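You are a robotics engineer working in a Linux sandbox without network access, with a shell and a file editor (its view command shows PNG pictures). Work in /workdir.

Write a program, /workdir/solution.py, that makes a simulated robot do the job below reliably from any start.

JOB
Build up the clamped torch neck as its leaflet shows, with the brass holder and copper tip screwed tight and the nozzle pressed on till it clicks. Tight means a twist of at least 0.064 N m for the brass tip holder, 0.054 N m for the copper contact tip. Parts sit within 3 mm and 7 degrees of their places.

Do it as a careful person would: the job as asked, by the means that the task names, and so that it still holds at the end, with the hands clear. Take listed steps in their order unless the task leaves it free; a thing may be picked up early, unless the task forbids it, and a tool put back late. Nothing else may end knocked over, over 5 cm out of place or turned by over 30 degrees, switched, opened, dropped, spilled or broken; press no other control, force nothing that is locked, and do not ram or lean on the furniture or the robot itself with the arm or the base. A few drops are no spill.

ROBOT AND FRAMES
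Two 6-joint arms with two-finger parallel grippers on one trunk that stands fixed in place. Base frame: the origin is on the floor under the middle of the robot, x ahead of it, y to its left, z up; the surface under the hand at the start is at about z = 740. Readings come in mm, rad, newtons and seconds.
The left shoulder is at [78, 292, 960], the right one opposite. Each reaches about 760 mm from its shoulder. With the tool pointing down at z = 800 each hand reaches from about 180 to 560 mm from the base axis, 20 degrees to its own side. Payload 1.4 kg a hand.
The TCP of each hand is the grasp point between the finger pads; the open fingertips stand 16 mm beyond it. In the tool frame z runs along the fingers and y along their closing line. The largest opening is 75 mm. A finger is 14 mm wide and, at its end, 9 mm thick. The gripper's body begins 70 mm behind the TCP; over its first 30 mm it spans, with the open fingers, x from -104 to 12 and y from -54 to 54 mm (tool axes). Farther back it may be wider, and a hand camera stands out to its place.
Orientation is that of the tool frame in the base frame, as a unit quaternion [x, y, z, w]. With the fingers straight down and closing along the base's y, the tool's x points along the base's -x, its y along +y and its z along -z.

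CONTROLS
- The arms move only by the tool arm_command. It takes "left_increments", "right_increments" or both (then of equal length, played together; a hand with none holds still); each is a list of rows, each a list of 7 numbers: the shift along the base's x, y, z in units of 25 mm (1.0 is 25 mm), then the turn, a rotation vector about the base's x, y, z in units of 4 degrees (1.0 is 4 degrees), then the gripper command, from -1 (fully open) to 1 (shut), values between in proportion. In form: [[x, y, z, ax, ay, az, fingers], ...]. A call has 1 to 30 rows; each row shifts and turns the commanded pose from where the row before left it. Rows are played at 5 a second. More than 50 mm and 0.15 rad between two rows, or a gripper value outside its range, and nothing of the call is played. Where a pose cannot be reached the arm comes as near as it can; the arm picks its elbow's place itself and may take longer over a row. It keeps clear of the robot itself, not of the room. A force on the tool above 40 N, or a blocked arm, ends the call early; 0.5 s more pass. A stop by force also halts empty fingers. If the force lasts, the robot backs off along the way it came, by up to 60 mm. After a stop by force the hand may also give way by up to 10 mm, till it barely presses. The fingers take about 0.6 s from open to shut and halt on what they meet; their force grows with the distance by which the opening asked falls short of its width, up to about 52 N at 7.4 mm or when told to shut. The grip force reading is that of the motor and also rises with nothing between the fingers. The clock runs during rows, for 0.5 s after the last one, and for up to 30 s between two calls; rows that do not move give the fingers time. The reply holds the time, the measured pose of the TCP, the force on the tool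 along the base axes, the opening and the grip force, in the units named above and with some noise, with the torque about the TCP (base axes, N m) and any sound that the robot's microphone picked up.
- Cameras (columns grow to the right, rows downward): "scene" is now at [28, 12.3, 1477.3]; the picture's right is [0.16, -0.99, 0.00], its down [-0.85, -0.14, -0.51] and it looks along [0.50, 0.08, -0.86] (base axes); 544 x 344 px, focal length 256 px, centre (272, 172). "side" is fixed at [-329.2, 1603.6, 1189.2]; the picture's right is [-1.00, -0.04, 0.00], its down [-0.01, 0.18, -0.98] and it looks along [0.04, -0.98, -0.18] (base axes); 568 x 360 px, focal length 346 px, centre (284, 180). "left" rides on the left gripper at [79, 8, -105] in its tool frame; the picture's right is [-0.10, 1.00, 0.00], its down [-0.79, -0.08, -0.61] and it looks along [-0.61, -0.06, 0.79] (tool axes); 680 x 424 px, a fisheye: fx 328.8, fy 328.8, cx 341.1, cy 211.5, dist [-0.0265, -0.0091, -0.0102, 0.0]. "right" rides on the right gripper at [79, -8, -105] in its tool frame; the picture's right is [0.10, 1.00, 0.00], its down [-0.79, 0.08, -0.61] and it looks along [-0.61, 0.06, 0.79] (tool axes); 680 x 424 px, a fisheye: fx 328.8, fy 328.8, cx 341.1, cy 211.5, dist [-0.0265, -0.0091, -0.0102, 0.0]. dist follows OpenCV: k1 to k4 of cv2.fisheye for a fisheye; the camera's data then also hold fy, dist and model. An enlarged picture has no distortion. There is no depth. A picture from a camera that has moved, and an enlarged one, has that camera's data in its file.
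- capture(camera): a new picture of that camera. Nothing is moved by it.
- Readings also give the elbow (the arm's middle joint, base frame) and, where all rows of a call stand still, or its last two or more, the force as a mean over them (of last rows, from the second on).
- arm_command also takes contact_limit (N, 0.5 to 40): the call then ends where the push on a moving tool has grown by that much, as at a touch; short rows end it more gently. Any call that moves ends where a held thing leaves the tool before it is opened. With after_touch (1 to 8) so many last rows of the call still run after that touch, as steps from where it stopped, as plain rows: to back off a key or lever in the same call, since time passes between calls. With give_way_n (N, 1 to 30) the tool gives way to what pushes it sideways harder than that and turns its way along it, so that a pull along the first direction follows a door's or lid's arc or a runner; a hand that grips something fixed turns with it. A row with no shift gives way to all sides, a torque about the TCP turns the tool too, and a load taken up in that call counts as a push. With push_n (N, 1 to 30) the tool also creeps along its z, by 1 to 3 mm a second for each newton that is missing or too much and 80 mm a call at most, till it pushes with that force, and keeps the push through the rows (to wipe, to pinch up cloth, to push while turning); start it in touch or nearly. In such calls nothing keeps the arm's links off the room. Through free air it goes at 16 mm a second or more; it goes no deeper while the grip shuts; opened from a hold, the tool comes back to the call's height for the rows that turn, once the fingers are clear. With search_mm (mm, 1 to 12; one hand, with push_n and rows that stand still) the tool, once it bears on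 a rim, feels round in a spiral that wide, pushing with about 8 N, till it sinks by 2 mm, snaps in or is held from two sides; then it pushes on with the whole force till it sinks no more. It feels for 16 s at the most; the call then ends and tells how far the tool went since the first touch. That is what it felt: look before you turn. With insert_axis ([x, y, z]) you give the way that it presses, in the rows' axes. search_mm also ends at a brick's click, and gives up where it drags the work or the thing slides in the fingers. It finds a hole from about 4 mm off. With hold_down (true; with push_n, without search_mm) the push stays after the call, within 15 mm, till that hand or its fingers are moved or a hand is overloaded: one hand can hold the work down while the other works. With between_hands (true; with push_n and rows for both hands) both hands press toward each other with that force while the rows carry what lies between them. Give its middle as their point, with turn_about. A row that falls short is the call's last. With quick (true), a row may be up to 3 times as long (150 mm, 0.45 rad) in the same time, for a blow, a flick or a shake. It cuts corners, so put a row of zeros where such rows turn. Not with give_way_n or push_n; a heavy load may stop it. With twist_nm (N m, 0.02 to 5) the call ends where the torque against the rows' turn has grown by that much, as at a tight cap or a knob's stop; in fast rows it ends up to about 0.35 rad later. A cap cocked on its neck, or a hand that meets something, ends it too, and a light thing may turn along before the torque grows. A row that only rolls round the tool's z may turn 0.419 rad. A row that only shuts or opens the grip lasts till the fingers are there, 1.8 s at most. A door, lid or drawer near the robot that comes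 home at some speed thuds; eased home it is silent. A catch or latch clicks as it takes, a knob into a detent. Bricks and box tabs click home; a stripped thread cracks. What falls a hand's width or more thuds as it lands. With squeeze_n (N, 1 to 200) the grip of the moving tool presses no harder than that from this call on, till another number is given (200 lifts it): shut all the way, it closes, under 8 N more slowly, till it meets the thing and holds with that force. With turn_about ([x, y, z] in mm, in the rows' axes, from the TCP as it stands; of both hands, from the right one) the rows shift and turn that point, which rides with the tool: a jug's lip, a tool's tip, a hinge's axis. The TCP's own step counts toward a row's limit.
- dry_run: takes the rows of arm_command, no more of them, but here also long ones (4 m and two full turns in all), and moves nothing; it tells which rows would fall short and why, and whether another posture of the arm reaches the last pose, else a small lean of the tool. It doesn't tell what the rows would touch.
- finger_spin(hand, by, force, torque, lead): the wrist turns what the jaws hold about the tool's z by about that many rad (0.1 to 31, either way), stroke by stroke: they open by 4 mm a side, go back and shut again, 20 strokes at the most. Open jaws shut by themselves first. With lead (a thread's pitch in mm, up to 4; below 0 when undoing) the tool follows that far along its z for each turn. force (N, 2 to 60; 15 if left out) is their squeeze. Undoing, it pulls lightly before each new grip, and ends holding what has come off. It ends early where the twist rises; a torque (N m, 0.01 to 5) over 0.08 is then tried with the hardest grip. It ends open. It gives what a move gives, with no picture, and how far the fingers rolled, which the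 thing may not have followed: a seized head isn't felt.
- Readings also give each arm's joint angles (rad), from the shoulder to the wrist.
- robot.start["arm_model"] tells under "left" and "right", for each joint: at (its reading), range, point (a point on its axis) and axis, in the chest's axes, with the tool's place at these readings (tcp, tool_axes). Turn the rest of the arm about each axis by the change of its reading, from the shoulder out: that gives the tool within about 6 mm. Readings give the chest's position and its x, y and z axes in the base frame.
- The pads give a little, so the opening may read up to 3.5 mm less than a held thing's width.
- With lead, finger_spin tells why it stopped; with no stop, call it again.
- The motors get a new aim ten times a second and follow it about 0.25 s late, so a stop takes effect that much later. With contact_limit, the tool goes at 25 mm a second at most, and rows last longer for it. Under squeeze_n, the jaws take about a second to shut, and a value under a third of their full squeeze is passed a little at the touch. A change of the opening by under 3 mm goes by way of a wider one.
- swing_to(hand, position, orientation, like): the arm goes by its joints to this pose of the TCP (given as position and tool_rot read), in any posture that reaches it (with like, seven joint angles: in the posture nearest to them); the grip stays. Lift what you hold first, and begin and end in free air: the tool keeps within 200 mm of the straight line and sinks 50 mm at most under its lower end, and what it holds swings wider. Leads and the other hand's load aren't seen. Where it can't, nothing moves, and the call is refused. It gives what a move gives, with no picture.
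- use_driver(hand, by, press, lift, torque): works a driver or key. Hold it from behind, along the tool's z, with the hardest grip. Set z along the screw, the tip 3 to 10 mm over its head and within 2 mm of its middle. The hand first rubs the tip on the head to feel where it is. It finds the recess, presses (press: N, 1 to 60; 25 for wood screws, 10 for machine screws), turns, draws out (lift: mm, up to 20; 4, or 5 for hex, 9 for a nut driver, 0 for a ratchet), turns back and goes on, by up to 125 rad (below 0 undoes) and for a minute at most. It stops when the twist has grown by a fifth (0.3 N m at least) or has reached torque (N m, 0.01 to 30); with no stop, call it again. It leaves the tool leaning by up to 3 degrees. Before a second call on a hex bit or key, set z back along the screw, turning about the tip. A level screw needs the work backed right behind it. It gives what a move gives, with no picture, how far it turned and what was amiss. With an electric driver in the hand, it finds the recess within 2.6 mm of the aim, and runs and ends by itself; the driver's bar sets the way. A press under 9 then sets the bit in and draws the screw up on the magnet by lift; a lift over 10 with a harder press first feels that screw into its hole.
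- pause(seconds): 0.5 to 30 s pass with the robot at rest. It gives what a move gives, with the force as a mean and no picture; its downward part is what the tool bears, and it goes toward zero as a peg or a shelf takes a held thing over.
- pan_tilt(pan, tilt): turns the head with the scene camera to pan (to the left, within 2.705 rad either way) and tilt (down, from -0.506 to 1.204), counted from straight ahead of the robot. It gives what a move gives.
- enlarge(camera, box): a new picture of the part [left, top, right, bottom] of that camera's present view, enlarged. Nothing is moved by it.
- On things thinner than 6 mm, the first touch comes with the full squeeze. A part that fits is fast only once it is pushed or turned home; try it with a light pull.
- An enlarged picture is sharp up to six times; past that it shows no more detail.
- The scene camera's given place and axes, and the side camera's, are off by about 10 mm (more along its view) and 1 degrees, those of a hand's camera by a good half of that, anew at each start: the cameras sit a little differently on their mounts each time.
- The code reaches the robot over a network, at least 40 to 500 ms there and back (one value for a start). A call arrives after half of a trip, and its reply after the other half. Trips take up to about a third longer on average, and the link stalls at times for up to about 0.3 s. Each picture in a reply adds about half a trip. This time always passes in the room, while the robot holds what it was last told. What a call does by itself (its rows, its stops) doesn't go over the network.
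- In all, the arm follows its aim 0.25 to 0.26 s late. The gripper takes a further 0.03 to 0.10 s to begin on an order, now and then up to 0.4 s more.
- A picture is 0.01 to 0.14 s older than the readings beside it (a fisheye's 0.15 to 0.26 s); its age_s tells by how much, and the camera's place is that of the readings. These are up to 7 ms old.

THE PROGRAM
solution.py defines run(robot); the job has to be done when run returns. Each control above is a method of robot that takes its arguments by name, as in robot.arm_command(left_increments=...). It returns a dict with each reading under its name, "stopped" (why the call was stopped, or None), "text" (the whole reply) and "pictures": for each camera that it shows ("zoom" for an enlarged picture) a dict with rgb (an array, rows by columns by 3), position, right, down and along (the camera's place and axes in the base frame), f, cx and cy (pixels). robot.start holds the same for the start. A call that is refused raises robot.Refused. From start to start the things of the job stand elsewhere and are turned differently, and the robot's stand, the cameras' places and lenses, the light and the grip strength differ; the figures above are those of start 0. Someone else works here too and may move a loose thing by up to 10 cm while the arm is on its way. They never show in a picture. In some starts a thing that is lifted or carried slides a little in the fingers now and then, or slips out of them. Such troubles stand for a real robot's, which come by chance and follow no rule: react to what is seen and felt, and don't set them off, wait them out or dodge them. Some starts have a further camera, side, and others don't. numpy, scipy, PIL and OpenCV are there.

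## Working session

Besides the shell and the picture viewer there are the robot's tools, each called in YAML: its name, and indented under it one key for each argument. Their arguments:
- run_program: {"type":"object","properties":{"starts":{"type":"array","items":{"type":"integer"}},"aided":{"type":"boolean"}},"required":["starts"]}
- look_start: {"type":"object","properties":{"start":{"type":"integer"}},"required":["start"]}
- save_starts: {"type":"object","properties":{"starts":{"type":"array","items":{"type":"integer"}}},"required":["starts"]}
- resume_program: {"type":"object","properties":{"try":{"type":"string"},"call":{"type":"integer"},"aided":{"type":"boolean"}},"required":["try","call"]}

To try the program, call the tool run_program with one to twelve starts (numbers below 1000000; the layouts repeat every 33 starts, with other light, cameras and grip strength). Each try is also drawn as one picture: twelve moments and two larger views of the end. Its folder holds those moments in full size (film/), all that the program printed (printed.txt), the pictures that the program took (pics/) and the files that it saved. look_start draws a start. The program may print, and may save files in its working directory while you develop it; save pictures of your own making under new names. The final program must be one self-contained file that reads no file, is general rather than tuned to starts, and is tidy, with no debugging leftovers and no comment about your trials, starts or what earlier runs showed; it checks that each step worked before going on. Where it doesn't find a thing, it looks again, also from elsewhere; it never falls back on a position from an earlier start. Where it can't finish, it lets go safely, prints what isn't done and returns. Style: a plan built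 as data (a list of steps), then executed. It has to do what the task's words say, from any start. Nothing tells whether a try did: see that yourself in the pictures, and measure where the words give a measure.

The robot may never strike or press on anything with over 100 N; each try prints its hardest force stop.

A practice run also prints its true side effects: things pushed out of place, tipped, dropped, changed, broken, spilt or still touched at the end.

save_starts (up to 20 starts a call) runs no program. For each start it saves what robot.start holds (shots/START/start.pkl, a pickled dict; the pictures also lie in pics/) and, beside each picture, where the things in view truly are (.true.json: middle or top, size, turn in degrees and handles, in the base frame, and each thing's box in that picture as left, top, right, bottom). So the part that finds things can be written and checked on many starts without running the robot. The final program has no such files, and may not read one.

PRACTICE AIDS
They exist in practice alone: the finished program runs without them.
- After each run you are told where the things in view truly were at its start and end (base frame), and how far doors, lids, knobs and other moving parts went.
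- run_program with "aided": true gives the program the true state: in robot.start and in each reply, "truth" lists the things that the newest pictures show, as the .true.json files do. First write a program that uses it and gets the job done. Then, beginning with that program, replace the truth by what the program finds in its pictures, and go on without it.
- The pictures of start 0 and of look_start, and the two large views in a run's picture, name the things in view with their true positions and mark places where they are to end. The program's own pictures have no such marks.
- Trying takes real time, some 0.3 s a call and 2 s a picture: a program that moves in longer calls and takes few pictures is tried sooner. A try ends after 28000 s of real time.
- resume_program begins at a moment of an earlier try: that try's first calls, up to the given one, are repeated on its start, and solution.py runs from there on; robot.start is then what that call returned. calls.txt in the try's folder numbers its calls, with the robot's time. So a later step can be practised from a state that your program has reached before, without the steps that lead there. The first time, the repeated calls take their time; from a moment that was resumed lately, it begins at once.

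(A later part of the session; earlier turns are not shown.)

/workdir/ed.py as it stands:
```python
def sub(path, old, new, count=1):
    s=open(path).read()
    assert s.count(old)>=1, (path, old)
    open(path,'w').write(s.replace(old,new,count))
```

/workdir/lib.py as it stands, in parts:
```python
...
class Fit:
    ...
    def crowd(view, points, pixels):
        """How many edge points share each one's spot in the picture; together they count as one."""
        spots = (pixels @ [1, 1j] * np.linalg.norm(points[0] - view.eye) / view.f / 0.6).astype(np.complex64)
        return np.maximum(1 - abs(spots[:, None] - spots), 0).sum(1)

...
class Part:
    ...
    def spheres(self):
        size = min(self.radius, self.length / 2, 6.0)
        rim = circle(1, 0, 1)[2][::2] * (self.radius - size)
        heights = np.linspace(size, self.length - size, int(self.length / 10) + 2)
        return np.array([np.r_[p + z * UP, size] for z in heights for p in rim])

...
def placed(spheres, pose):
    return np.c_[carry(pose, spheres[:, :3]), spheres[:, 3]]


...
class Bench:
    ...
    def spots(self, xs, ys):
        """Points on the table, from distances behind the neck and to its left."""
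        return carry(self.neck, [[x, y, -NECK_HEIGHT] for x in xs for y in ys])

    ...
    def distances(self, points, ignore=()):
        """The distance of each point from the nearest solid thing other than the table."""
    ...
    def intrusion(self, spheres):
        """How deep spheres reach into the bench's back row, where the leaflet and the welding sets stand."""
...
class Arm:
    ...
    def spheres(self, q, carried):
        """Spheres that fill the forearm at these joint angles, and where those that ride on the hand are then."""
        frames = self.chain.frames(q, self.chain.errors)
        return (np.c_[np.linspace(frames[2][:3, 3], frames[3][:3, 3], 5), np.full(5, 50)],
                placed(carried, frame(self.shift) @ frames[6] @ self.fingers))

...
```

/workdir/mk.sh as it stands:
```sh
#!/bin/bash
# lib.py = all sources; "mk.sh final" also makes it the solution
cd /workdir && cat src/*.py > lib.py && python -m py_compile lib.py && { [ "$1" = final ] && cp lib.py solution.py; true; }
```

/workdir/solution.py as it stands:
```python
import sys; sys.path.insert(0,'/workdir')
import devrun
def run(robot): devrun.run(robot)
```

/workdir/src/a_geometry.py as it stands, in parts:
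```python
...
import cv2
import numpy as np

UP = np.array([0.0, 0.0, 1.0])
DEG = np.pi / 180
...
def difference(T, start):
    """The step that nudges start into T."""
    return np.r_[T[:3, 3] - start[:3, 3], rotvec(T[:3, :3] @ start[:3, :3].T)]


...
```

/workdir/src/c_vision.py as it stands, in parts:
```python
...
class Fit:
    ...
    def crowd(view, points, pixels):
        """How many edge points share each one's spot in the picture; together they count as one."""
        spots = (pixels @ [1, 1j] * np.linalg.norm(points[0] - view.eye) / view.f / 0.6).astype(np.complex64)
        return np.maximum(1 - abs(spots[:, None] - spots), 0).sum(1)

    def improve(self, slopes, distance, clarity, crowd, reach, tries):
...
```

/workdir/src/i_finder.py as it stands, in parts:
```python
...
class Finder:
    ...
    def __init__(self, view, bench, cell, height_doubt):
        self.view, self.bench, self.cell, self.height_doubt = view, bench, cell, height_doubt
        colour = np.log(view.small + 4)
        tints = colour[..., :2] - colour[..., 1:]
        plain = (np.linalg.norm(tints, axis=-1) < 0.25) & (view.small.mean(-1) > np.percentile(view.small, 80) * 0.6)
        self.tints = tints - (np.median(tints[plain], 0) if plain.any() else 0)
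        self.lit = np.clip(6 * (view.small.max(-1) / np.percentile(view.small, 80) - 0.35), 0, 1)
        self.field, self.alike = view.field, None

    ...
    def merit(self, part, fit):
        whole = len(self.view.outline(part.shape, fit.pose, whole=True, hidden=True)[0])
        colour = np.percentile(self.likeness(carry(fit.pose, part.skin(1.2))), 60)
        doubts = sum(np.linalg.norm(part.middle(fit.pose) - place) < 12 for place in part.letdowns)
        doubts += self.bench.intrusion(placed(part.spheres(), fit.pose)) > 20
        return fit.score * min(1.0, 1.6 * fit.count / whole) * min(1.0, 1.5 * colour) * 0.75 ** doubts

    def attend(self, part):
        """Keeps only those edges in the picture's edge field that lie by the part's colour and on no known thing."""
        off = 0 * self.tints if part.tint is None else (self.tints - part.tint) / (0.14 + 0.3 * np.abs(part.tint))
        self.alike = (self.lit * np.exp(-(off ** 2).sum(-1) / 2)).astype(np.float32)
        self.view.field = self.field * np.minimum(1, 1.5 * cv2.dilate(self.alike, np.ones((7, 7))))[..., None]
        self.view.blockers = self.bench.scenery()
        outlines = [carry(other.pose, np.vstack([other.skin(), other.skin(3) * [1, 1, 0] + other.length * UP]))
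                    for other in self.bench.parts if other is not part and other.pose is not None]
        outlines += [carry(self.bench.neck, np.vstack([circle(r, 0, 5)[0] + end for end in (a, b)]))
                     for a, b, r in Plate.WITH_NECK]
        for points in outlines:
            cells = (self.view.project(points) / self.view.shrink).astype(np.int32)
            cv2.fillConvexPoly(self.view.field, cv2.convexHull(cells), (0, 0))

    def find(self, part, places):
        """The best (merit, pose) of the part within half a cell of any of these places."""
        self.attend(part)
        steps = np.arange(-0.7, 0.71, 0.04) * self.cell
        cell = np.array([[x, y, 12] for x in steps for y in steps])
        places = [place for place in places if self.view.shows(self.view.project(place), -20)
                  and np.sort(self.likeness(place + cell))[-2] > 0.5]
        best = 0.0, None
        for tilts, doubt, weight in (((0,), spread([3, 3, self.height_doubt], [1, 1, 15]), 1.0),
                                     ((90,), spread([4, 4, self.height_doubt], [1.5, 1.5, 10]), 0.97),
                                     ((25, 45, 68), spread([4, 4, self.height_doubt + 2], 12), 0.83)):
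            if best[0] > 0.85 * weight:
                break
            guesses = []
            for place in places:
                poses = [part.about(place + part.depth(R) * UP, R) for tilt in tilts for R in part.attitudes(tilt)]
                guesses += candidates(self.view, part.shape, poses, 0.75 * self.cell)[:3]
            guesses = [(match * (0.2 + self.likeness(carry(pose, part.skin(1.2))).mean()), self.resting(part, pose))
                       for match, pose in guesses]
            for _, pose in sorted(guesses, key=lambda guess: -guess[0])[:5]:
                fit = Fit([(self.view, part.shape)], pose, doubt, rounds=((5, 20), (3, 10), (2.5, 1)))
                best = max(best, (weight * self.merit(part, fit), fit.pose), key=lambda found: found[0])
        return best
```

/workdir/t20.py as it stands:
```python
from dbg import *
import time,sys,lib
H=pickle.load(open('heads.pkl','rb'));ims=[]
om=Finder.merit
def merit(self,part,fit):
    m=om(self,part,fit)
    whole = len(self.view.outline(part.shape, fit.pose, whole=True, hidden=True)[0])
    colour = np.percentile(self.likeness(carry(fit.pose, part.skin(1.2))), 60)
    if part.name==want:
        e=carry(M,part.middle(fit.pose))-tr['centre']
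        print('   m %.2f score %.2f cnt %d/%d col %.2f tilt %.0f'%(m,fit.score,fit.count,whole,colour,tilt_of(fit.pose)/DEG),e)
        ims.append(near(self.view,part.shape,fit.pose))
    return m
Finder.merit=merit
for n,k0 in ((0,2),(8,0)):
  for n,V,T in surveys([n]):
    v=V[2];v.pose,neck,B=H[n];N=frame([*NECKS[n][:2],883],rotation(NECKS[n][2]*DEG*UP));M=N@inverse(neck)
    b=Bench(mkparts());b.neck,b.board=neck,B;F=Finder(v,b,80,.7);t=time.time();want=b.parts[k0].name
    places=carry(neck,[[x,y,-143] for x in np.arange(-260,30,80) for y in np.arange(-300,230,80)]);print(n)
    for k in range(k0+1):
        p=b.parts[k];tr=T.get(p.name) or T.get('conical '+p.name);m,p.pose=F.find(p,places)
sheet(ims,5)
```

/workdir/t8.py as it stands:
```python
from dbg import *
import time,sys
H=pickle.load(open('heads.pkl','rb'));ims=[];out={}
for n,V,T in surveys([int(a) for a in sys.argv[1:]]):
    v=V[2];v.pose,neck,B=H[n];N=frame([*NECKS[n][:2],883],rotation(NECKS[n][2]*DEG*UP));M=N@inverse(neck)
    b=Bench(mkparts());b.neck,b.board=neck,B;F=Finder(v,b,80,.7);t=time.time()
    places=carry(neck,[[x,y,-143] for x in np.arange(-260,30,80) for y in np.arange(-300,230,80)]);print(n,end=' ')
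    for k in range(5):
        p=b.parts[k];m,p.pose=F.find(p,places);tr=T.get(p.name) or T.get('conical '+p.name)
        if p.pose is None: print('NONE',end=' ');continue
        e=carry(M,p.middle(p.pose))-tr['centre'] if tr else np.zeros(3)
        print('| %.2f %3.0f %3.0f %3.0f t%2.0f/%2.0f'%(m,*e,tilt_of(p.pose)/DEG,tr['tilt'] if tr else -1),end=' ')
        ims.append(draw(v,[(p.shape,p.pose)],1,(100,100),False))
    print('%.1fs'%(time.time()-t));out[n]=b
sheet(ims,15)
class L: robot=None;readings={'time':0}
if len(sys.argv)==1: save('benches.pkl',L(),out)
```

View /workdir/v/a.png

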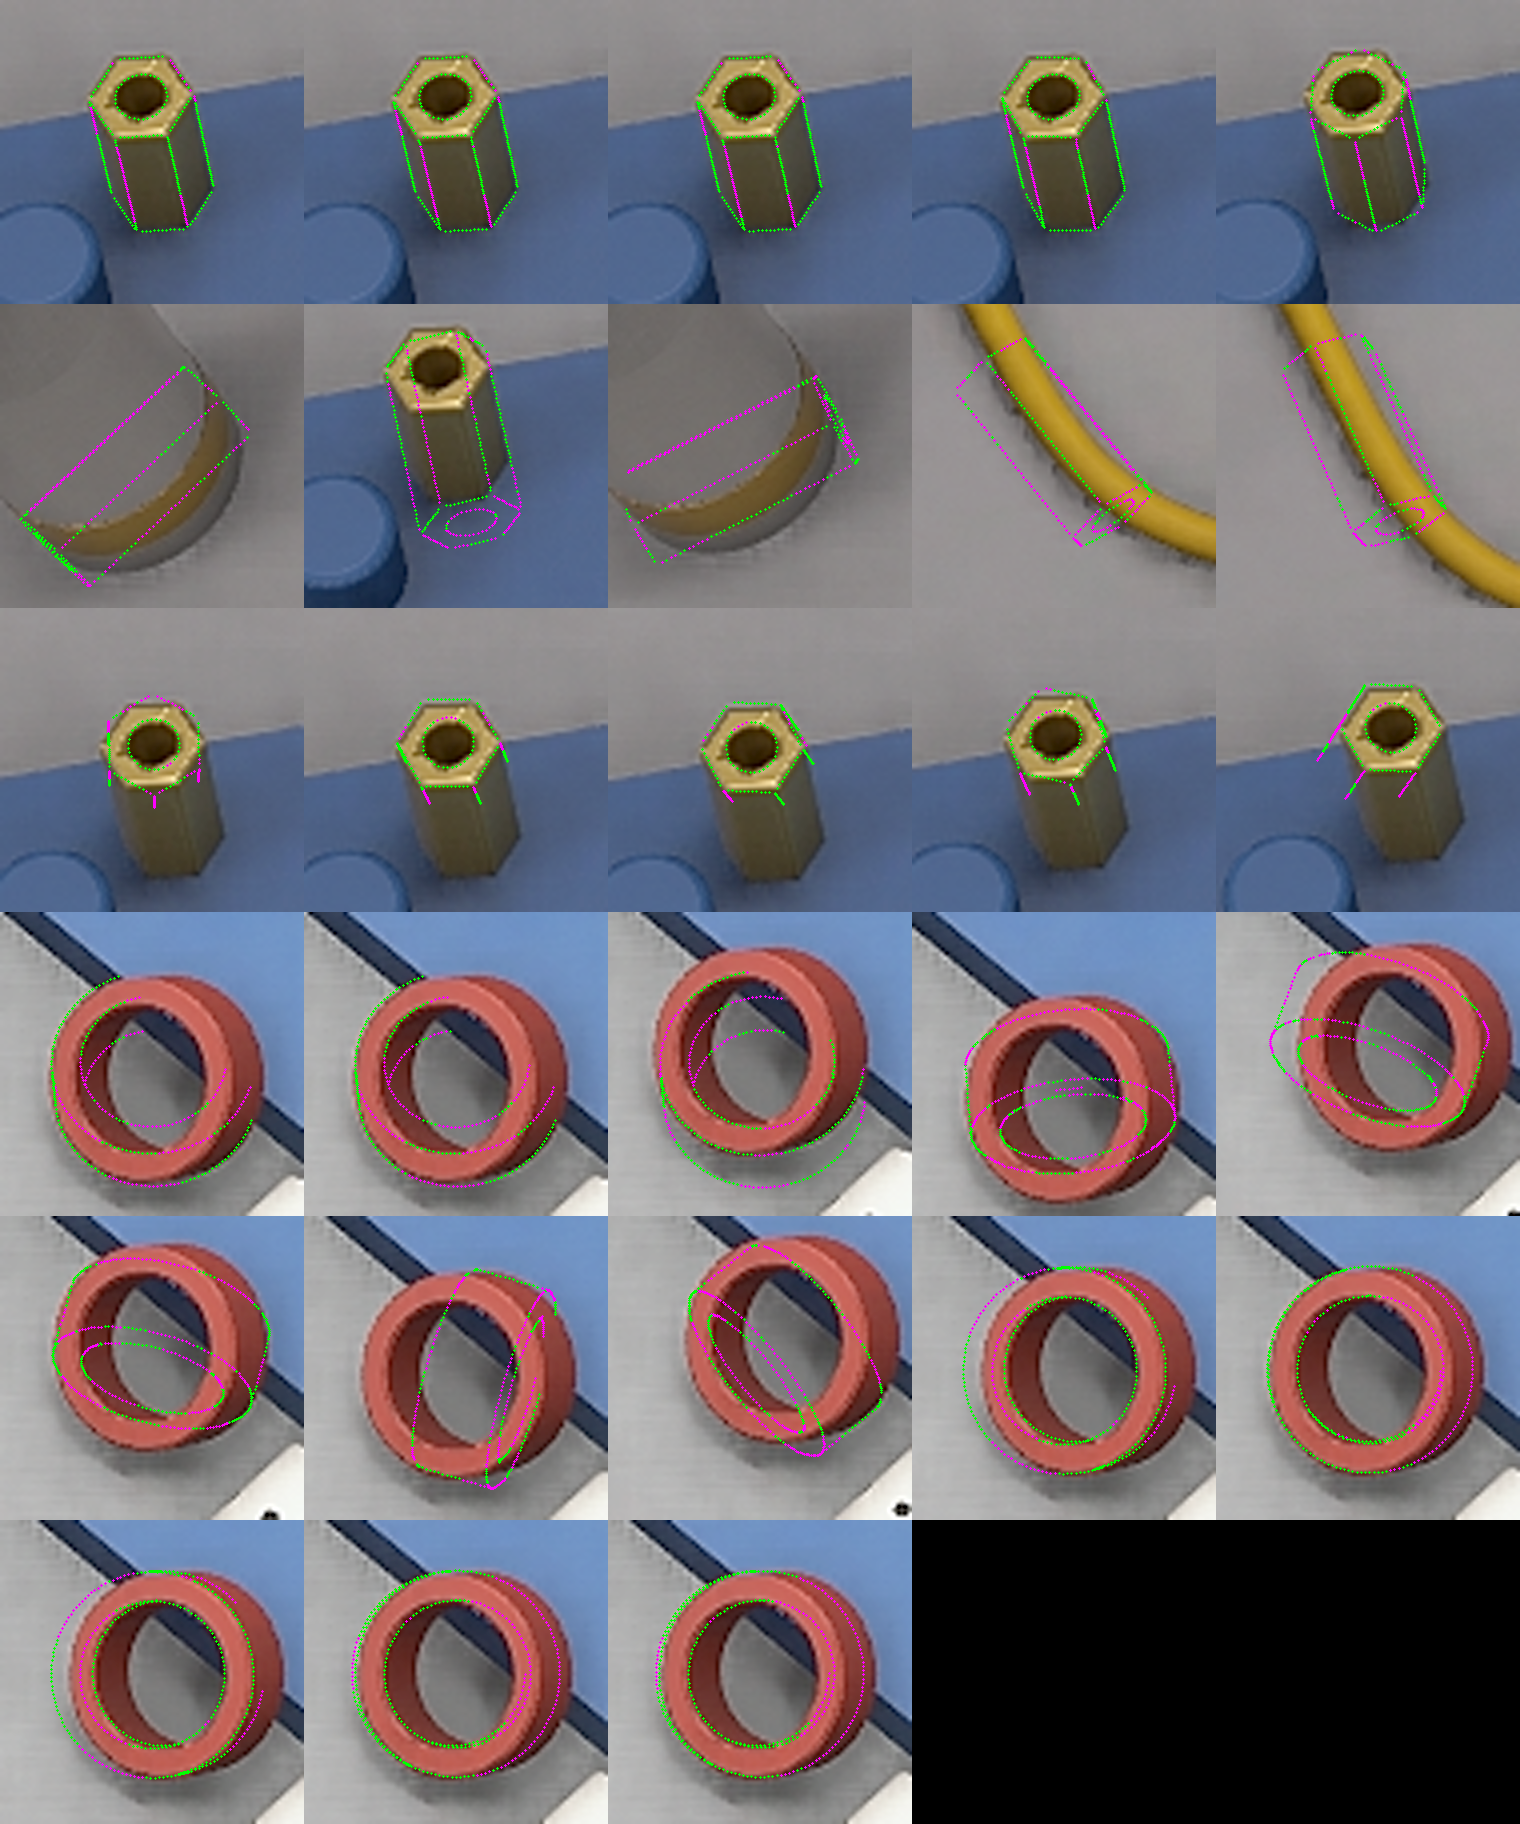

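```bash
cd /workdir; python - <<'E'
from ed import sub
sub('src/a_geometry.py','import numpy as np\n','import numpy as np\nfrom scipy.spatial import cKDTree\n')
sub('src/c_vision.py','''        spots = (pixels @ [1, 1j] * np.linalg.norm(points[0] - view.eye) / view.f / 0.6).astype(np.complex64)
        return np.maximum(1 - abs(spots[:, None] - spots), 0).sum(1)
''','''        spot = 0.3 * view.f / np.linalg.norm(points[0] - view.eye)
        return cKDTree(pixels).query_ball_point(pixels, spot, return_length=True)
''')
sub('src/i_finder.py','''        self.lit = np.clip(6 * (view.small.max(-1) / np.percentile(view.small, 80) - 0.35), 0, 1)
''','''        self.brightness = view.small.max(-1) / np.percentile(view.small, 80)
''')
sub('src/i_finder.py','''        self.alike = (self.lit * np.exp(-(off ** 2).sum(-1) / 2)).astype(np.float32)
''','''        darkest = 0.35 if part.tint is None or max(part.tint) < 0.2 else 0.1
        self.alike = (np.clip(6 * (self.brightness - darkest), 0, 1) * np.exp(-(off ** 2).sum(-1) / 2)).astype(np.float32)
''')
sub('src/i_finder.py','''        doubts += self.bench.intrusion(placed(part.spheres(), fit.pose)) > 20
''','''        spheres = placed(part.spheres(), fit.pose)
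        doubts += self.bench.intrusion(spheres) > 20
        doubts += 2 * (self.bench.distances(spheres[:, :3], [part.shape]).min() < -3)
''')
sub('src/i_finder.py','''            for _, pose in sorted(guesses, key=lambda guess: -guess[0])[:5]:
                fit =''','''            starts = []
            for _, pose in sorted(guesses, key=lambda guess: -guess[0]):
                if len(starts) < 6 and all(abs(difference(pose, other) * [1, 1, 1, 20, 20, 20]).max() > 1.5 for other in starts):
                    starts.append(pose)
            for pose in starts:
                fit =''')
E
./mk.sh; time python t20.py; time timeout 500 python t8.py 0 1 2 3 5 6 8 9 10 11 12 13 14 15 16 17 18 19
```

```text
0
   m 0.83 score 0.83 cnt 306/306 col 0.78 tilt 0 [ 0.86 -0.59  0.01]
   m 0.83 score 0.83 cnt 306/306 col 0.78 tilt 0 [ 0.86 -0.58 -0.  ]
   m 0.85 score 0.85 cnt 306/306 col 0.78 tilt 0 [ 0.85 -0.59 -0.01]
   m 0.03 score 0.32 cnt 306/306 col 0.12 tilt 0 [-105.61 -366.16  -11.98]
   m 0.04 score 0.39 cnt 252/306 col 0.11 tilt 0 [-100.8  -369.27  -11.97]
   m 0.04 score 0.32 cnt 306/306 col 0.15 tilt 0 [-105.85 -366.44  -12.02]
8
   m 0.52 score 0.52 cnt 283/418 col 0.97 tilt 0 [ 3.89  0.06 -7.01]
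   m 0.54 score 0.54 cnt 330/418 col 0.90 tilt 0 [ 0.27  0.45 -7.03]
   m 0.39 score 0.39 cnt 398/397 col 0.94 tilt 90 [ 0.66 -0.47  1.48]
   m 0.43 score 0.43 cnt 382/383 col 0.93 tilt 90 [-0.14 -1.02  1.59]
   m 0.41 score 0.41 cnt 384/384 col 0.82 tilt 90 [0.27 2.74 1.52]
   m 0.39 score 0.39 cnt 376/380 col 0.80 tilt 90 [ 0.76 -4.78  1.56]
   m 0.48 score 0.48 cnt 376/376 col 0.71 tilt 90 [-1.14 -4.72  1.52]
   m 0.39 score 0.39 cnt 377/377 col 0.90 tilt 90 [-2.4   0.01  1.48]
   m 0.98 score 0.98 cnt 417/416 col 0.97 tilt 37 [ 0.22 -0.83  0.63]
   m 0.61 score 0.61 cnt 344/418 col 0.94 tilt 28 [ 1.15  0.62 -1.48]
   m 0.63 score 0.63 cnt 393/406 col 0.95 tilt 27 [ 1.27  0.31 -1.56]
   m 0.68 score 0.68 cnt 401/422 col 0.95 tilt 28 [ 1.28  2.01 -2.08]
   m 0.97 score 0.97 cnt 406/417 col 0.97 tilt 37 [ 1.96 -0.54 -2.99]
   m 0.97 score 0.97 cnt 408/417 col 0.97 tilt 37 [ 1.82 -0.56 -2.71]
0 | 0.98   1   1  -0 t 0/ 0 | 0.95   0  -1   0 t 0/ 0 | 0.85   1  -1  -0 t 0/ 0 | 0.87   0   1   0 t 1/ 0 | 0.87   1   0   0 t 1/ 0 8.2s
1 | 0.99   0  -1  -0 t 0/ 0 | 0.97  -0  -3   0 t 0/ 0 | 0.88  -0   0   0 t 0/ 0 | 0.94  -0   1   0 t 0/ 0 | 0.89   1  -0   0 t 0/ 0 2.5s
2 | 0.99  -0  -0   0 t 0/ 0 | 0.92  -0   1  -0 t 0/ 0 | 0.81   1  -2   0 t 0/ 0 | 0.98   1  -0   0 t 0/ 0 | 0.96   0  -2   0 t 0/ 0 7.1s
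3 | 1.00   2   0  -0 t 0/ 0 | 0.96   1  -0   0 t 0/ 0 | 1.00   1   0  -0 t 0/ 0 | 0.94   2   1  -0 t 0/ 0 | 0.92   2   0  -0 t 1/ 0 2.3s
5 | 1.00   1   0  -0 t 0/ 0 | 0.97   0  -2   0 t 0/ 0 | 0.89   1  -1   0 t 0/ 0 | 0.88  -0  -1   0 t 0/ 0 | 0.92   1  -1   0 t 0/ 0 4.7s
6 | 0.80  -0  -1   0 t44/44 | 0.97   1  -2   0 t 0/ 0 | 0.87   1  -0   0 t 0/ 0 | 0.95  -0   1   0 t 0/ 0 | 0.90   0  -0  -0 t 1/ 0 6.3s
8 | 0.81   0  -1   1 t37/37 | 1.00   1  -1  -0 t 0/ 0 | 0.87   1  -2   0 t 0/ 0 | 0.92   2  -1   0 t 0/ 0 | 0.68   1  -1  -0 t91/90 36.4s
9 | 0.98   1  -1  -0 t 0/ 0 | 0.94   1  -1  -0 t 0/ 0 | 0.96   0  -2   0 t 0/ 0 | 0.89   1  -1  -0 t 0/ 0 | 0.94   1  -1   0 t 0/ 0 2.5s
10 | 0.99   0   1  -0 t 0/ 0 | 1.00   0  -1  -0 t 0/ 0 | 0.95   1   0  -0 t 0/ 0 | 0.92   0  -2   0 t 1/ 0 | 0.89   1  -2   0 t 1/ 0 6.5s
11 | 0.99   1  -1  -0 t 1/ 0 | 0.95   0   0   0 t 0/-1 | 0.95   0  -2  -0 t 0/ 0 | 0.93   1  -1  -0 t 0/ 0 | 0.91   1  -1  -0 t 0/ 0 2.6s
12 | 1.00   1  -1  -0 t 1/ 0 | 0.95  -0  -1   0 t 0/ 0 | 0.91   1  -2  -0 t90/90 | 0.94   1  -2   0 t 0/ 0 | 0.89   1  -2   0 t 0/ 0 18.8s
13 | 0.99  -1  -3  -0 t 0/ 0 | 0.98   1  -2  -0 t 0/ 0 | 0.92   1  -1  -0 t 0/ 0 | 0.90  -0  -2   0 t 0/ 0 | 0.91   0  -0  -0 t 1/ 0 2.8s
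14 | 0.99   2  -1  -0 t 1/ 0 | 0.96   2  -0   0 t 0/ 0 | 0.89   0  -1   0 t 0/ 0 | 0.96   1  -1   0 t 0/ 0 | 0.91   1  -1   0 t 1/ 0 2.7s
15 | 0.98   0  -1   0 t 0/ 0 | 0.97   1  -0  -0 t 0/ 0 | 0.84  -0  -1  -0 t 0/ 0 | 0.98   1   0  -0 t 0/ 0 | 0.93   1  -1   0 t 1/ 0 8.5s
16 | 0.99   0   0  -0 t 0/ 0 | 0.71  -1   1  -0 t 0/ 0 | 0.97   1   1   0 t 0/ 0 | 0.87  -0  -0  -0 t 0/ 0 | 0.89  -0   1   0 t 0/ 0 4.2s
17 | 1.00   1  -3  -0 t 0/ 0 | 1.00  -1  -0  -0 t 0/ 0 | 0.97   0   0   0 t 0/ 0 | 0.95  -1  -2  -0 t 0/ 0 | 0.89  -1   0   0 t 1/ 0 2.5s
18 | 0.99   0   0   0 t 0/ 0 | 0.94   1   0  -0 t 0/ 0 | 0.83   0  -1  -0 t90/90 | 0.95   1  -0   0 t 0/ 0 | 0.90  -0  -2   0 t 1/ 0 4.0s
19 | 0.99   1  -1  -0 t 0/ 0 | 0.96   1  -1   0 t 0/ 0 | 0.87   1  -1  -0 t 0/ 0 | 0.92   1  -1   0 t 1/ 0 | 0.88   1  -2  -0 t 1/ 0 6.1s
real	0m13.680s
user	0m5.909s
sys	0m7.214s

real	2m26.488s
user	1m23.090s
sys	0m57.602s
```

```bash
cd /workdir
cp dev.sol solution.py; ./mk.sh
```

```text
(no output)
```

run_program:
  starts: [41,45,51,39,36,37,40,44,50,52,74,78]
  aided: true

```text
start 41: the program ran to its end; ended at 1085 s after 620 calls; force stops 0; side effects: none; picture: runs/046_start41/film.png
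truly, at the start (base frame, mm): insulator ring middle [401.0, 63.0, 753.0], turned 15.0 degrees; gas diffuser middle [371.0, 44.0, 750.0], turned -130.0 degrees; brass tip holder middle [563.0, 71.0, 753.0], turned -97.0 degrees; copper contact tip middle [291.0, -100.0, 757.0], turned 93.0 degrees; conical nozzle middle [373.0, 113.0, 778.0], turned 114.0 degrees; yellow control lead middle [168.0, -196.0, 745.0]; yellow plug middle [271.0, -257.0, 749.0], turned -135.0 degrees; blue peg board middle [453.0, 71.0, 753.0], turned -128.0 degrees; yellow plug middle [229.0, -299.0, 749.0], turned -135.0 degrees; black plug middle [176.0, -352.0, 751.0], turned -135.0 degrees; black power lead middle [73.0, -292.0, 746.0]; black plug middle [133.0, -395.0, 751.0], turned -135.0 degrees; leaflet middle [647.0, -212.0, 873.0], turned -116.0 degrees
truly, at the end (base frame, mm): insulator ring middle [518.0, -58.0, 861.0], turned 132.0 degrees; gas diffuser middle [517.0, -57.0, 895.0], turned 167.0 degrees; brass tip holder middle [517.0, -57.0, 896.0], turned -67.0 degrees; copper contact tip middle [517.0, -57.0, 918.0], turned 31.0 degrees; conical nozzle middle [517.0, -57.0, 905.0], turned 107.0 degrees
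Trouble: the gas diffuser lies badly in the fingers.
The copper contact tip resists a twist of 0.163 N m.
ALL DONE real 1395 s, 620 calls

start 45: the program ran to its end; ended at 947 s after 607 calls; force stops 0; side effects: none; picture: runs/046_start45/film.png
truly, at the start (base frame, mm): insulator ring middle [578.0, 41.0, 746.0], turned -51.0 degrees; gas diffuser middle [465.0, -35.0, 752.0], turned -115.0 degrees; brass tip holder middle [336.0, -61.0, 746.0], turned -132.0 degrees; copper contact tip middle [418.0, 0.0, 757.0], turned -154.0 degrees; conical nozzle middle [313.0, 69.0, 778.0], turned -87.0 degrees; yellow plug middle [271.0, -257.0, 749.0], turned -135.0 degrees; blue peg board middle [375.0, 37.0, 753.0], turned -136.0 degrees; yellow control lead middle [168.0, -196.0, 745.0]; yellow plug middle [229.0, -299.0, 749.0], turned -135.0 degrees; black plug middle [176.0, -352.0, 751.0], turned -135.0 degrees; leaflet middle [617.0, -199.0, 873.0], turned -140.0 degrees
truly, at the end (base frame, mm): insulator ring middle [518.0, -57.0, 861.0], turned -36.0 degrees; gas diffuser middle [516.0, -57.0, 895.0], turned -84.0 degrees; brass tip holder middle [517.0, -57.0, 896.0], turned 140.0 degrees; copper contact tip middle [517.0, -57.0, 918.0], turned -127.0 degrees; conical nozzle middle [516.0, -58.0, 905.0], turned -165.0 degrees
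The copper contact tip resists a twist of 0.122 N m.
ALL DONE real 1171 s, 607 calls

start 51: the program ran to its end; ended at 779 s after 523 calls; force stops 0; side effects: none; picture: runs/046_start51/film.png
truly, at the start (base frame, mm): insulator ring middle [345.0, 268.0, 746.0], turned 146.0 degrees; gas diffuser middle [283.0, -74.0, 752.0], turned -110.0 degrees; brass tip holder middle [341.0, -14.0, 746.0], turned -123.0 degrees; copper contact tip middle [464.0, 254.0, 757.0], turned 114.0 degrees; conical nozzle middle [450.0, 165.0, 778.0], turned 77.0 degrees; black plug middle [473.0, -325.0, 751.0], turned -90.0 degrees; black power lead middle [358.0, -355.0, 746.0]; yellow plug middle [473.0, -250.0, 749.0], turned -90.0 degrees; yellow control lead middle [357.0, -220.0, 745.0]; black plug middle [473.0, -385.0, 751.0], turned -90.0 degrees; yellow plug middle [473.0, -190.0, 749.0], turned -90.0 degrees; red plug middle [473.0, -460.0, 748.0], turned -90.0 degrees; blue peg board middle [383.0, 14.0, 753.0], turned -89.0 degrees
truly, at the end (base frame, mm): insulator ring middle [507.0, 125.0, 861.0], turned 80.0 degrees; gas diffuser middle [506.0, 125.0, 895.0], turned -19.0 degrees; brass tip holder middle [506.0, 125.0, 896.0], turned 160.0 degrees; copper contact tip middle [506.0, 125.0, 918.0], turned 94.0 degrees; conical nozzle middle [505.0, 125.0, 905.0], turned 103.0 degrees
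The copper contact tip resists a twist of 0.143 N m.
ALL DONE real 918 s, 523 calls

start 39: the program ran to its end; ended at 1104 s after 602 calls; force stops 0; side effects: none; picture: runs/046_start39/film.png
truly, at the start (base frame, mm): insulator ring middle [357.0, -151.0, 754.0], turned -169.0 degrees; gas diffuser middle [309.0, 69.0, 752.0], turned -8.0 degrees; brass tip holder middle [424.0, 60.0, 753.0], turned -175.0 degrees; copper contact tip middle [339.0, -254.0, 757.0], turned 88.0 degrees; conical nozzle middle [284.0, 152.0, 778.0], turned -40.0 degrees; blue peg board middle [368.0, 16.0, 753.0], turned -92.0 degrees; yellow control lead middle [357.0, -320.0, 745.0]; yellow plug middle [473.0, -290.0, 749.0], turned -90.0 degrees; yellow plug middle [473.0, -350.0, 749.0], turned -90.0 degrees; black power lead middle [358.0, -455.0, 746.0]; black plug middle [473.0, -425.0, 751.0], turned -90.0 degrees
truly, at the end (base frame, mm): insulator ring middle [507.0, 25.0, 861.0], turned -63.0 degrees; gas diffuser middle [506.0, 25.0, 895.0], turned -32.0 degrees; brass tip holder middle [506.0, 25.0, 896.0], turned 127.0 degrees; copper contact tip middle [506.0, 25.0, 918.0], turned 132.0 degrees; conical nozzle middle [506.0, 25.0, 905.0], turned -122.0 degrees
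The copper contact tip resists a twist of 0.125 N m.
Trouble: the nozzle cannot be made out between the fingers.
ALL DONE real 1269 s, 602 calls

start 36: the program ran to its end; ended at 515 s after 293 calls; force stops 0; side effects: none; picture: runs/046_start36/film.png
truly, at the start (base frame, mm): insulator ring middle [345.0, -116.0, 746.0], turned 172.0 degrees; gas diffuser middle [326.0, 32.0, 752.0], turned -40.0 degrees; brass tip holder middle [494.0, -77.0, 753.0], turned 115.0 degrees; copper contact tip middle [362.0, -170.0, 757.0], turned 173.0 degrees; conical nozzle middle [486.0, 16.0, 778.0], turned -179.0 degrees; yellow control lead middle [407.0, -370.0, 745.0]; yellow plug middle [523.0, -340.0, 749.0], turned -90.0 degrees; black power lead middle [408.0, -505.0, 746.0]; yellow plug middle [523.0, -400.0, 749.0], turned -90.0 degrees; blue peg board middle [455.0, -63.0, 753.0], turned -80.0 degrees; black plug middle [523.0, -475.0, 751.0], turned -90.0 degrees; black plug middle [523.0, -535.0, 751.0], turned -90.0 degrees
truly, at the end (base frame, mm): insulator ring middle [557.0, -25.0, 861.0], turned 156.0 degrees; gas diffuser middle [375.0, -27.0, 752.0], turned -38.0 degrees; brass tip holder middle [556.0, -25.0, 896.0], turned 58.0 degrees; copper contact tip middle [362.0, -170.0, 757.0], turned 173.0 degrees; conical nozzle middle [486.0, 16.0, 778.0], turned -179.0 degrees; blue peg board middle [455.0, -63.0, 753.0], turned -80.0 degrees; yellow control lead middle [407.0, -370.0, 745.0]; yellow plug middle [523.0, -340.0, 749.0], turned -90.0 degrees
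Trouble: the gas diffuser is not where it was.
Trouble: the right arm stopped short: out of reach.
Trouble: the right arm stopped short: out of reach.
Trouble: the right arm stopped short: out of reach.
Trouble: the right arm stopped short: out of reach.
Trouble: the right arm stopped short: out of reach.
Trouble: the right arm stopped short: out of reach.
Trouble: the right arm stopped short: out of reach.
NOT DONE slide the gas diffuser over the holder
Trouble: the right arm stopped short: out of reach.
Trouble: the right arm stopped short: out of reach.
Trouble: the right arm stopped short: out of reach.
Trouble: the right arm stopped short: out of reach.
Trouble: the right arm stopped short: out of reach.
Trouble: the right arm stopped short: out of reach.
Trouble: the right arm stopped short: out of reach.
Trouble: the right arm stopped short: out of reach.

start 37: the program ran to its end; ended at 759 s after 533 calls; force stops 0; side effects: none; picture: runs/046_start37/film.png
truly, at the start (base frame, mm): insulator ring middle [327.0, -151.0, 746.0], turned -155.0 degrees; gas diffuser middle [482.0, -207.0, 752.0], turned -54.0 degrees; brass tip holder middle [333.0, 147.0, 753.0], turned -125.0 degrees; copper contact tip middle [533.0, 55.0, 757.0], turned 137.0 degrees; conical nozzle middle [427.0, 134.0, 778.0], turned -172.0 degrees; yellow control lead middle [407.0, -370.0, 745.0]; yellow plug middle [523.0, -340.0, 749.0], turned -90.0 degrees; black power lead middle [408.0, -505.0, 746.0]; yellow plug middle [523.0, -400.0, 749.0], turned -90.0 degrees; black plug middle [523.0, -475.0, 751.0], turned -90.0 degrees; blue peg board middle [406.0, -45.0, 753.0], turned -90.0 degrees; black plug middle [523.0, -535.0, 751.0], turned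 -90.0 degrees
truly, at the end (base frame, mm): insulator ring middle [556.0, -24.0, 861.0], turned 163.0 degrees; gas diffuser middle [556.0, -26.0, 895.0], turned -26.0 degrees; brass tip holder middle [556.0, -25.0, 896.0], turned -180.0 degrees; copper contact tip middle [556.0, -25.0, 918.0], turned 150.0 degrees; conical nozzle middle [555.0, -25.0, 905.0], turned -163.0 degrees
The copper contact tip resists a twist of 0.155 N m.
ALL DONE real 947 s, 533 calls

start 40: the program ran to its end; ended at 835 s after 521 calls; force stops 0; side effects: none; picture: runs/046_start40/film.png
truly, at the start (base frame, mm): insulator ring middle [340.0, 24.0, 746.0], turned -92.0 degrees; gas diffuser middle [472.0, -124.0, 752.0], turned 175.0 degrees; brass tip holder middle [337.0, -213.0, 753.0], turned 180.0 degrees; copper contact tip middle [355.0, 78.0, 757.0], turned -46.0 degrees; conical nozzle middle [486.0, 99.0, 778.0], turned 34.0 degrees; yellow control lead middle [407.0, -370.0, 745.0]; blue peg board middle [406.0, -45.0, 753.0], turned -90.0 degrees; yellow plug middle [523.0, -340.0, 749.0], turned -90.0 degrees; black power lead middle [408.0, -505.0, 746.0]; yellow plug middle [523.0, -400.0, 749.0], turned -90.0 degrees; black plug middle [523.0, -475.0, 751.0], turned -90.0 degrees; black plug middle [523.0, -535.0, 751.0], turned -90.0 degrees
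truly, at the end (base frame, mm): insulator ring middle [556.0, -25.0, 861.0], turned -109.0 degrees; brass tip holder middle [556.0, -25.0, 896.0], turned -123.0 degrees; copper contact tip middle [556.0, -25.0, 918.0], turned -49.0 degrees; conical nozzle middle [556.0, -25.0, 905.0], turned 62.0 degrees
The copper contact tip resists a twist of 0.164 N m.
ALL DONE real 935 s, 521 calls

start 44: the program ran to its end; ended at 942 s after 572 calls; force stops 0; side effects: none; picture: runs/046_start44/film.png
truly, at the start (base frame, mm): insulator ring middle [542.0, 195.0, 746.0], turned -160.0 degrees; gas diffuser middle [397.0, 74.0, 752.0], turned -80.0 degrees; brass tip holder middle [417.0, -107.0, 765.0], turned 86.0 degrees; conical nozzle middle [286.0, -25.0, 778.0], turned -122.0 degrees; yellow control lead middle [238.0, -196.0, 745.0]; yellow plug middle [342.0, -257.0, 749.0], turned -135.0 degrees; blue peg board middle [430.0, -61.0, 753.0], turned -139.0 degrees; yellow plug middle [299.0, -299.0, 749.0], turned -135.0 degrees; black power lead middle [143.0, -292.0, 746.0]; black plug middle [246.0, -352.0, 751.0], turned -135.0 degrees; black plug middle [204.0, -395.0, 751.0], turned -135.0 degrees
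truly, at the end (base frame, mm): insulator ring middle [588.0, -58.0, 861.0], turned 165.0 degrees; gas diffuser middle [588.0, -57.0, 895.0], turned -59.0 degrees; brass tip holder middle [588.0, -57.0, 896.0], turned 58.0 degrees; conical nozzle middle [588.0, -57.0, 905.0], turned 141.0 degrees
The copper contact tip resists a twist of 0.131 N m.
ALL DONE real 1200 s, 572 calls

start 50: the program ran to its end; ended at 842 s after 563 calls; force stops 0; side effects: none; picture: runs/046_start50/film.png
truly, at the start (base frame, mm): insulator ring middle [506.0, -177.0, 746.0], turned 19.0 degrees; gas diffuser middle [355.0, 120.0, 752.0], turned -66.0 degrees; brass tip holder middle [451.0, 83.0, 753.0], turned -19.0 degrees; copper contact tip middle [308.0, -1.0, 757.0], turned 0.0 degrees; conical nozzle middle [353.0, -200.0, 778.0], turned -142.0 degrees; blue peg board middle [406.0, 5.0, 753.0], turned -90.0 degrees; yellow control lead middle [407.0, -320.0, 745.0]; yellow plug middle [523.0, -290.0, 749.0], turned -90.0 degrees; yellow plug middle [523.0, -350.0, 749.0], turned -90.0 degrees; black power lead middle [408.0, -455.0, 746.0]
truly, at the end (base frame, mm): insulator ring middle [557.0, 25.0, 861.0], turned 21.0 degrees; gas diffuser middle [556.0, 25.0, 895.0], turned -66.0 degrees; brass tip holder middle [556.0, 25.0, 896.0], turned -56.0 degrees; copper contact tip middle [556.0, 25.0, 918.0], turned 76.0 degrees; conical nozzle middle [555.0, 25.0, 905.0], turned -66.0 degrees
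The copper contact tip resists a twist of 0.143 N m.
ALL DONE real 1098 s, 563 calls

start 52: the program ran to its end; ended at 885 s after 530 calls; force stops 0; side effects: none; picture: runs/046_start52/film.png
truly, at the start (base frame, mm): insulator ring middle [364.0, 28.0, 746.0], turned 31.0 degrees; gas diffuser middle [410.0, -143.0, 752.0], turned 83.0 degrees; brass tip holder middle [553.0, 55.0, 753.0], turned -130.0 degrees; copper contact tip middle [452.0, 124.0, 757.0], turned -41.0 degrees; conical nozzle middle [519.0, 123.0, 790.0], turned 97.0 degrees; yellow control lead middle [238.0, -196.0, 745.0]; yellow plug middle [342.0, -257.0, 749.0], turned -135.0 degrees; yellow plug middle [299.0, -299.0, 749.0], turned -135.0 degrees; black plug middle [246.0, -352.0, 751.0], turned -135.0 degrees; blue peg board middle [467.0, 35.0, 753.0], turned -135.0 degrees; black power lead middle [143.0, -292.0, 746.0]; black plug middle [204.0, -395.0, 751.0], turned -135.0 degrees; red plug middle [151.0, -448.0, 748.0], turned -135.0 degrees
truly, at the end (base frame, mm): insulator ring middle [588.0, -57.0, 861.0], turned 26.0 degrees; gas diffuser middle [587.0, -58.0, 895.0], turned 154.0 degrees; brass tip holder middle [588.0, -57.0, 896.0], turned -127.0 degrees; copper contact tip middle [588.0, -57.0, 918.0], turned -16.0 degrees; conical nozzle middle [587.0, -57.0, 905.0], turned 93.0 degrees
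The copper contact tip resists a twist of 0.121 N m.
ALL DONE real 1012 s, 530 calls

start 74: the program ran to its end; ended at 858 s after 517 calls; force stops 0; side effects: none; picture: runs/046_start74/film.png
truly, at the start (base frame, mm): insulator ring middle [401.0, 63.0, 753.0], turned 15.0 degrees; gas diffuser middle [371.0, 44.0, 750.0], turned -130.0 degrees; brass tip holder middle [563.0, 71.0, 753.0], turned -97.0 degrees; copper contact tip middle [291.0, -100.0, 757.0], turned 93.0 degrees; conical nozzle middle [373.0, 113.0, 778.0], turned 114.0 degrees; yellow plug middle [271.0, -257.0, 749.0], turned -135.0 degrees; yellow control lead middle [168.0, -196.0, 745.0]; yellow plug middle [229.0, -299.0, 749.0], turned -135.0 degrees; blue peg board middle [453.0, 71.0, 753.0], turned -128.0 degrees; black plug middle [176.0, -352.0, 751.0], turned -135.0 degrees; black power lead middle [73.0, -292.0, 746.0]; leaflet middle [647.0, -212.0, 873.0], turned -116.0 degrees
truly, at the end (base frame, mm): insulator ring middle [517.0, -57.0, 861.0], turned -104.0 degrees; gas diffuser middle [516.0, -57.0, 895.0], turned -113.0 degrees; brass tip holder middle [517.0, -57.0, 896.0], turned -91.0 degrees; copper contact tip middle [517.0, -57.0, 918.0], turned 32.0 degrees; conical nozzle middle [517.0, -57.0, 905.0], turned 95.0 degrees
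The copper contact tip resists a twist of 0.153 N m.
ALL DONE real 1023 s, 517 calls

start 78: the program ran to its end; ended at 1530 s after 864 calls; force stops 0; side effects: none; picture: runs/046_start78/film.png
truly, at the start (base frame, mm): insulator ring middle [578.0, 41.0, 746.0], turned -51.0 degrees; gas diffuser middle [465.0, -35.0, 752.0], turned -115.0 degrees; brass tip holder middle [336.0, -61.0, 746.0], turned -132.0 degrees; copper contact tip middle [418.0, 0.0, 757.0], turned -154.0 degrees; conical nozzle middle [313.0, 69.0, 778.0], turned -87.0 degrees; yellow control lead middle [168.0, -196.0, 745.0]; blue peg board middle [375.0, 37.0, 753.0], turned -136.0 degrees; yellow plug middle [271.0, -257.0, 749.0], turned -135.0 degrees; yellow plug middle [229.0, -299.0, 749.0], turned -135.0 degrees; black plug middle [176.0, -352.0, 751.0], turned -135.0 degrees; black plug middle [133.0, -395.0, 751.0], turned -135.0 degrees; leaflet middle [617.0, -199.0, 873.0], turned -140.0 degrees
truly, at the end (base frame, mm): insulator ring middle [517.0, -57.0, 861.0], turned -14.0 degrees; gas diffuser middle [516.0, -57.0, 895.0], turned -86.0 degrees; brass tip holder middle [517.0, -57.0, 896.0], turned 87.0 degrees; copper contact tip middle [517.0, -57.0, 918.0], turned -140.0 degrees; conical nozzle middle [517.0, -57.0, 905.0], turned -164.0 degrees
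Trouble: the brass tip holder is upside down.
The copper contact tip resists a twist of 0.130 N m.
ALL DONE real 1829 s, 864 calls
```

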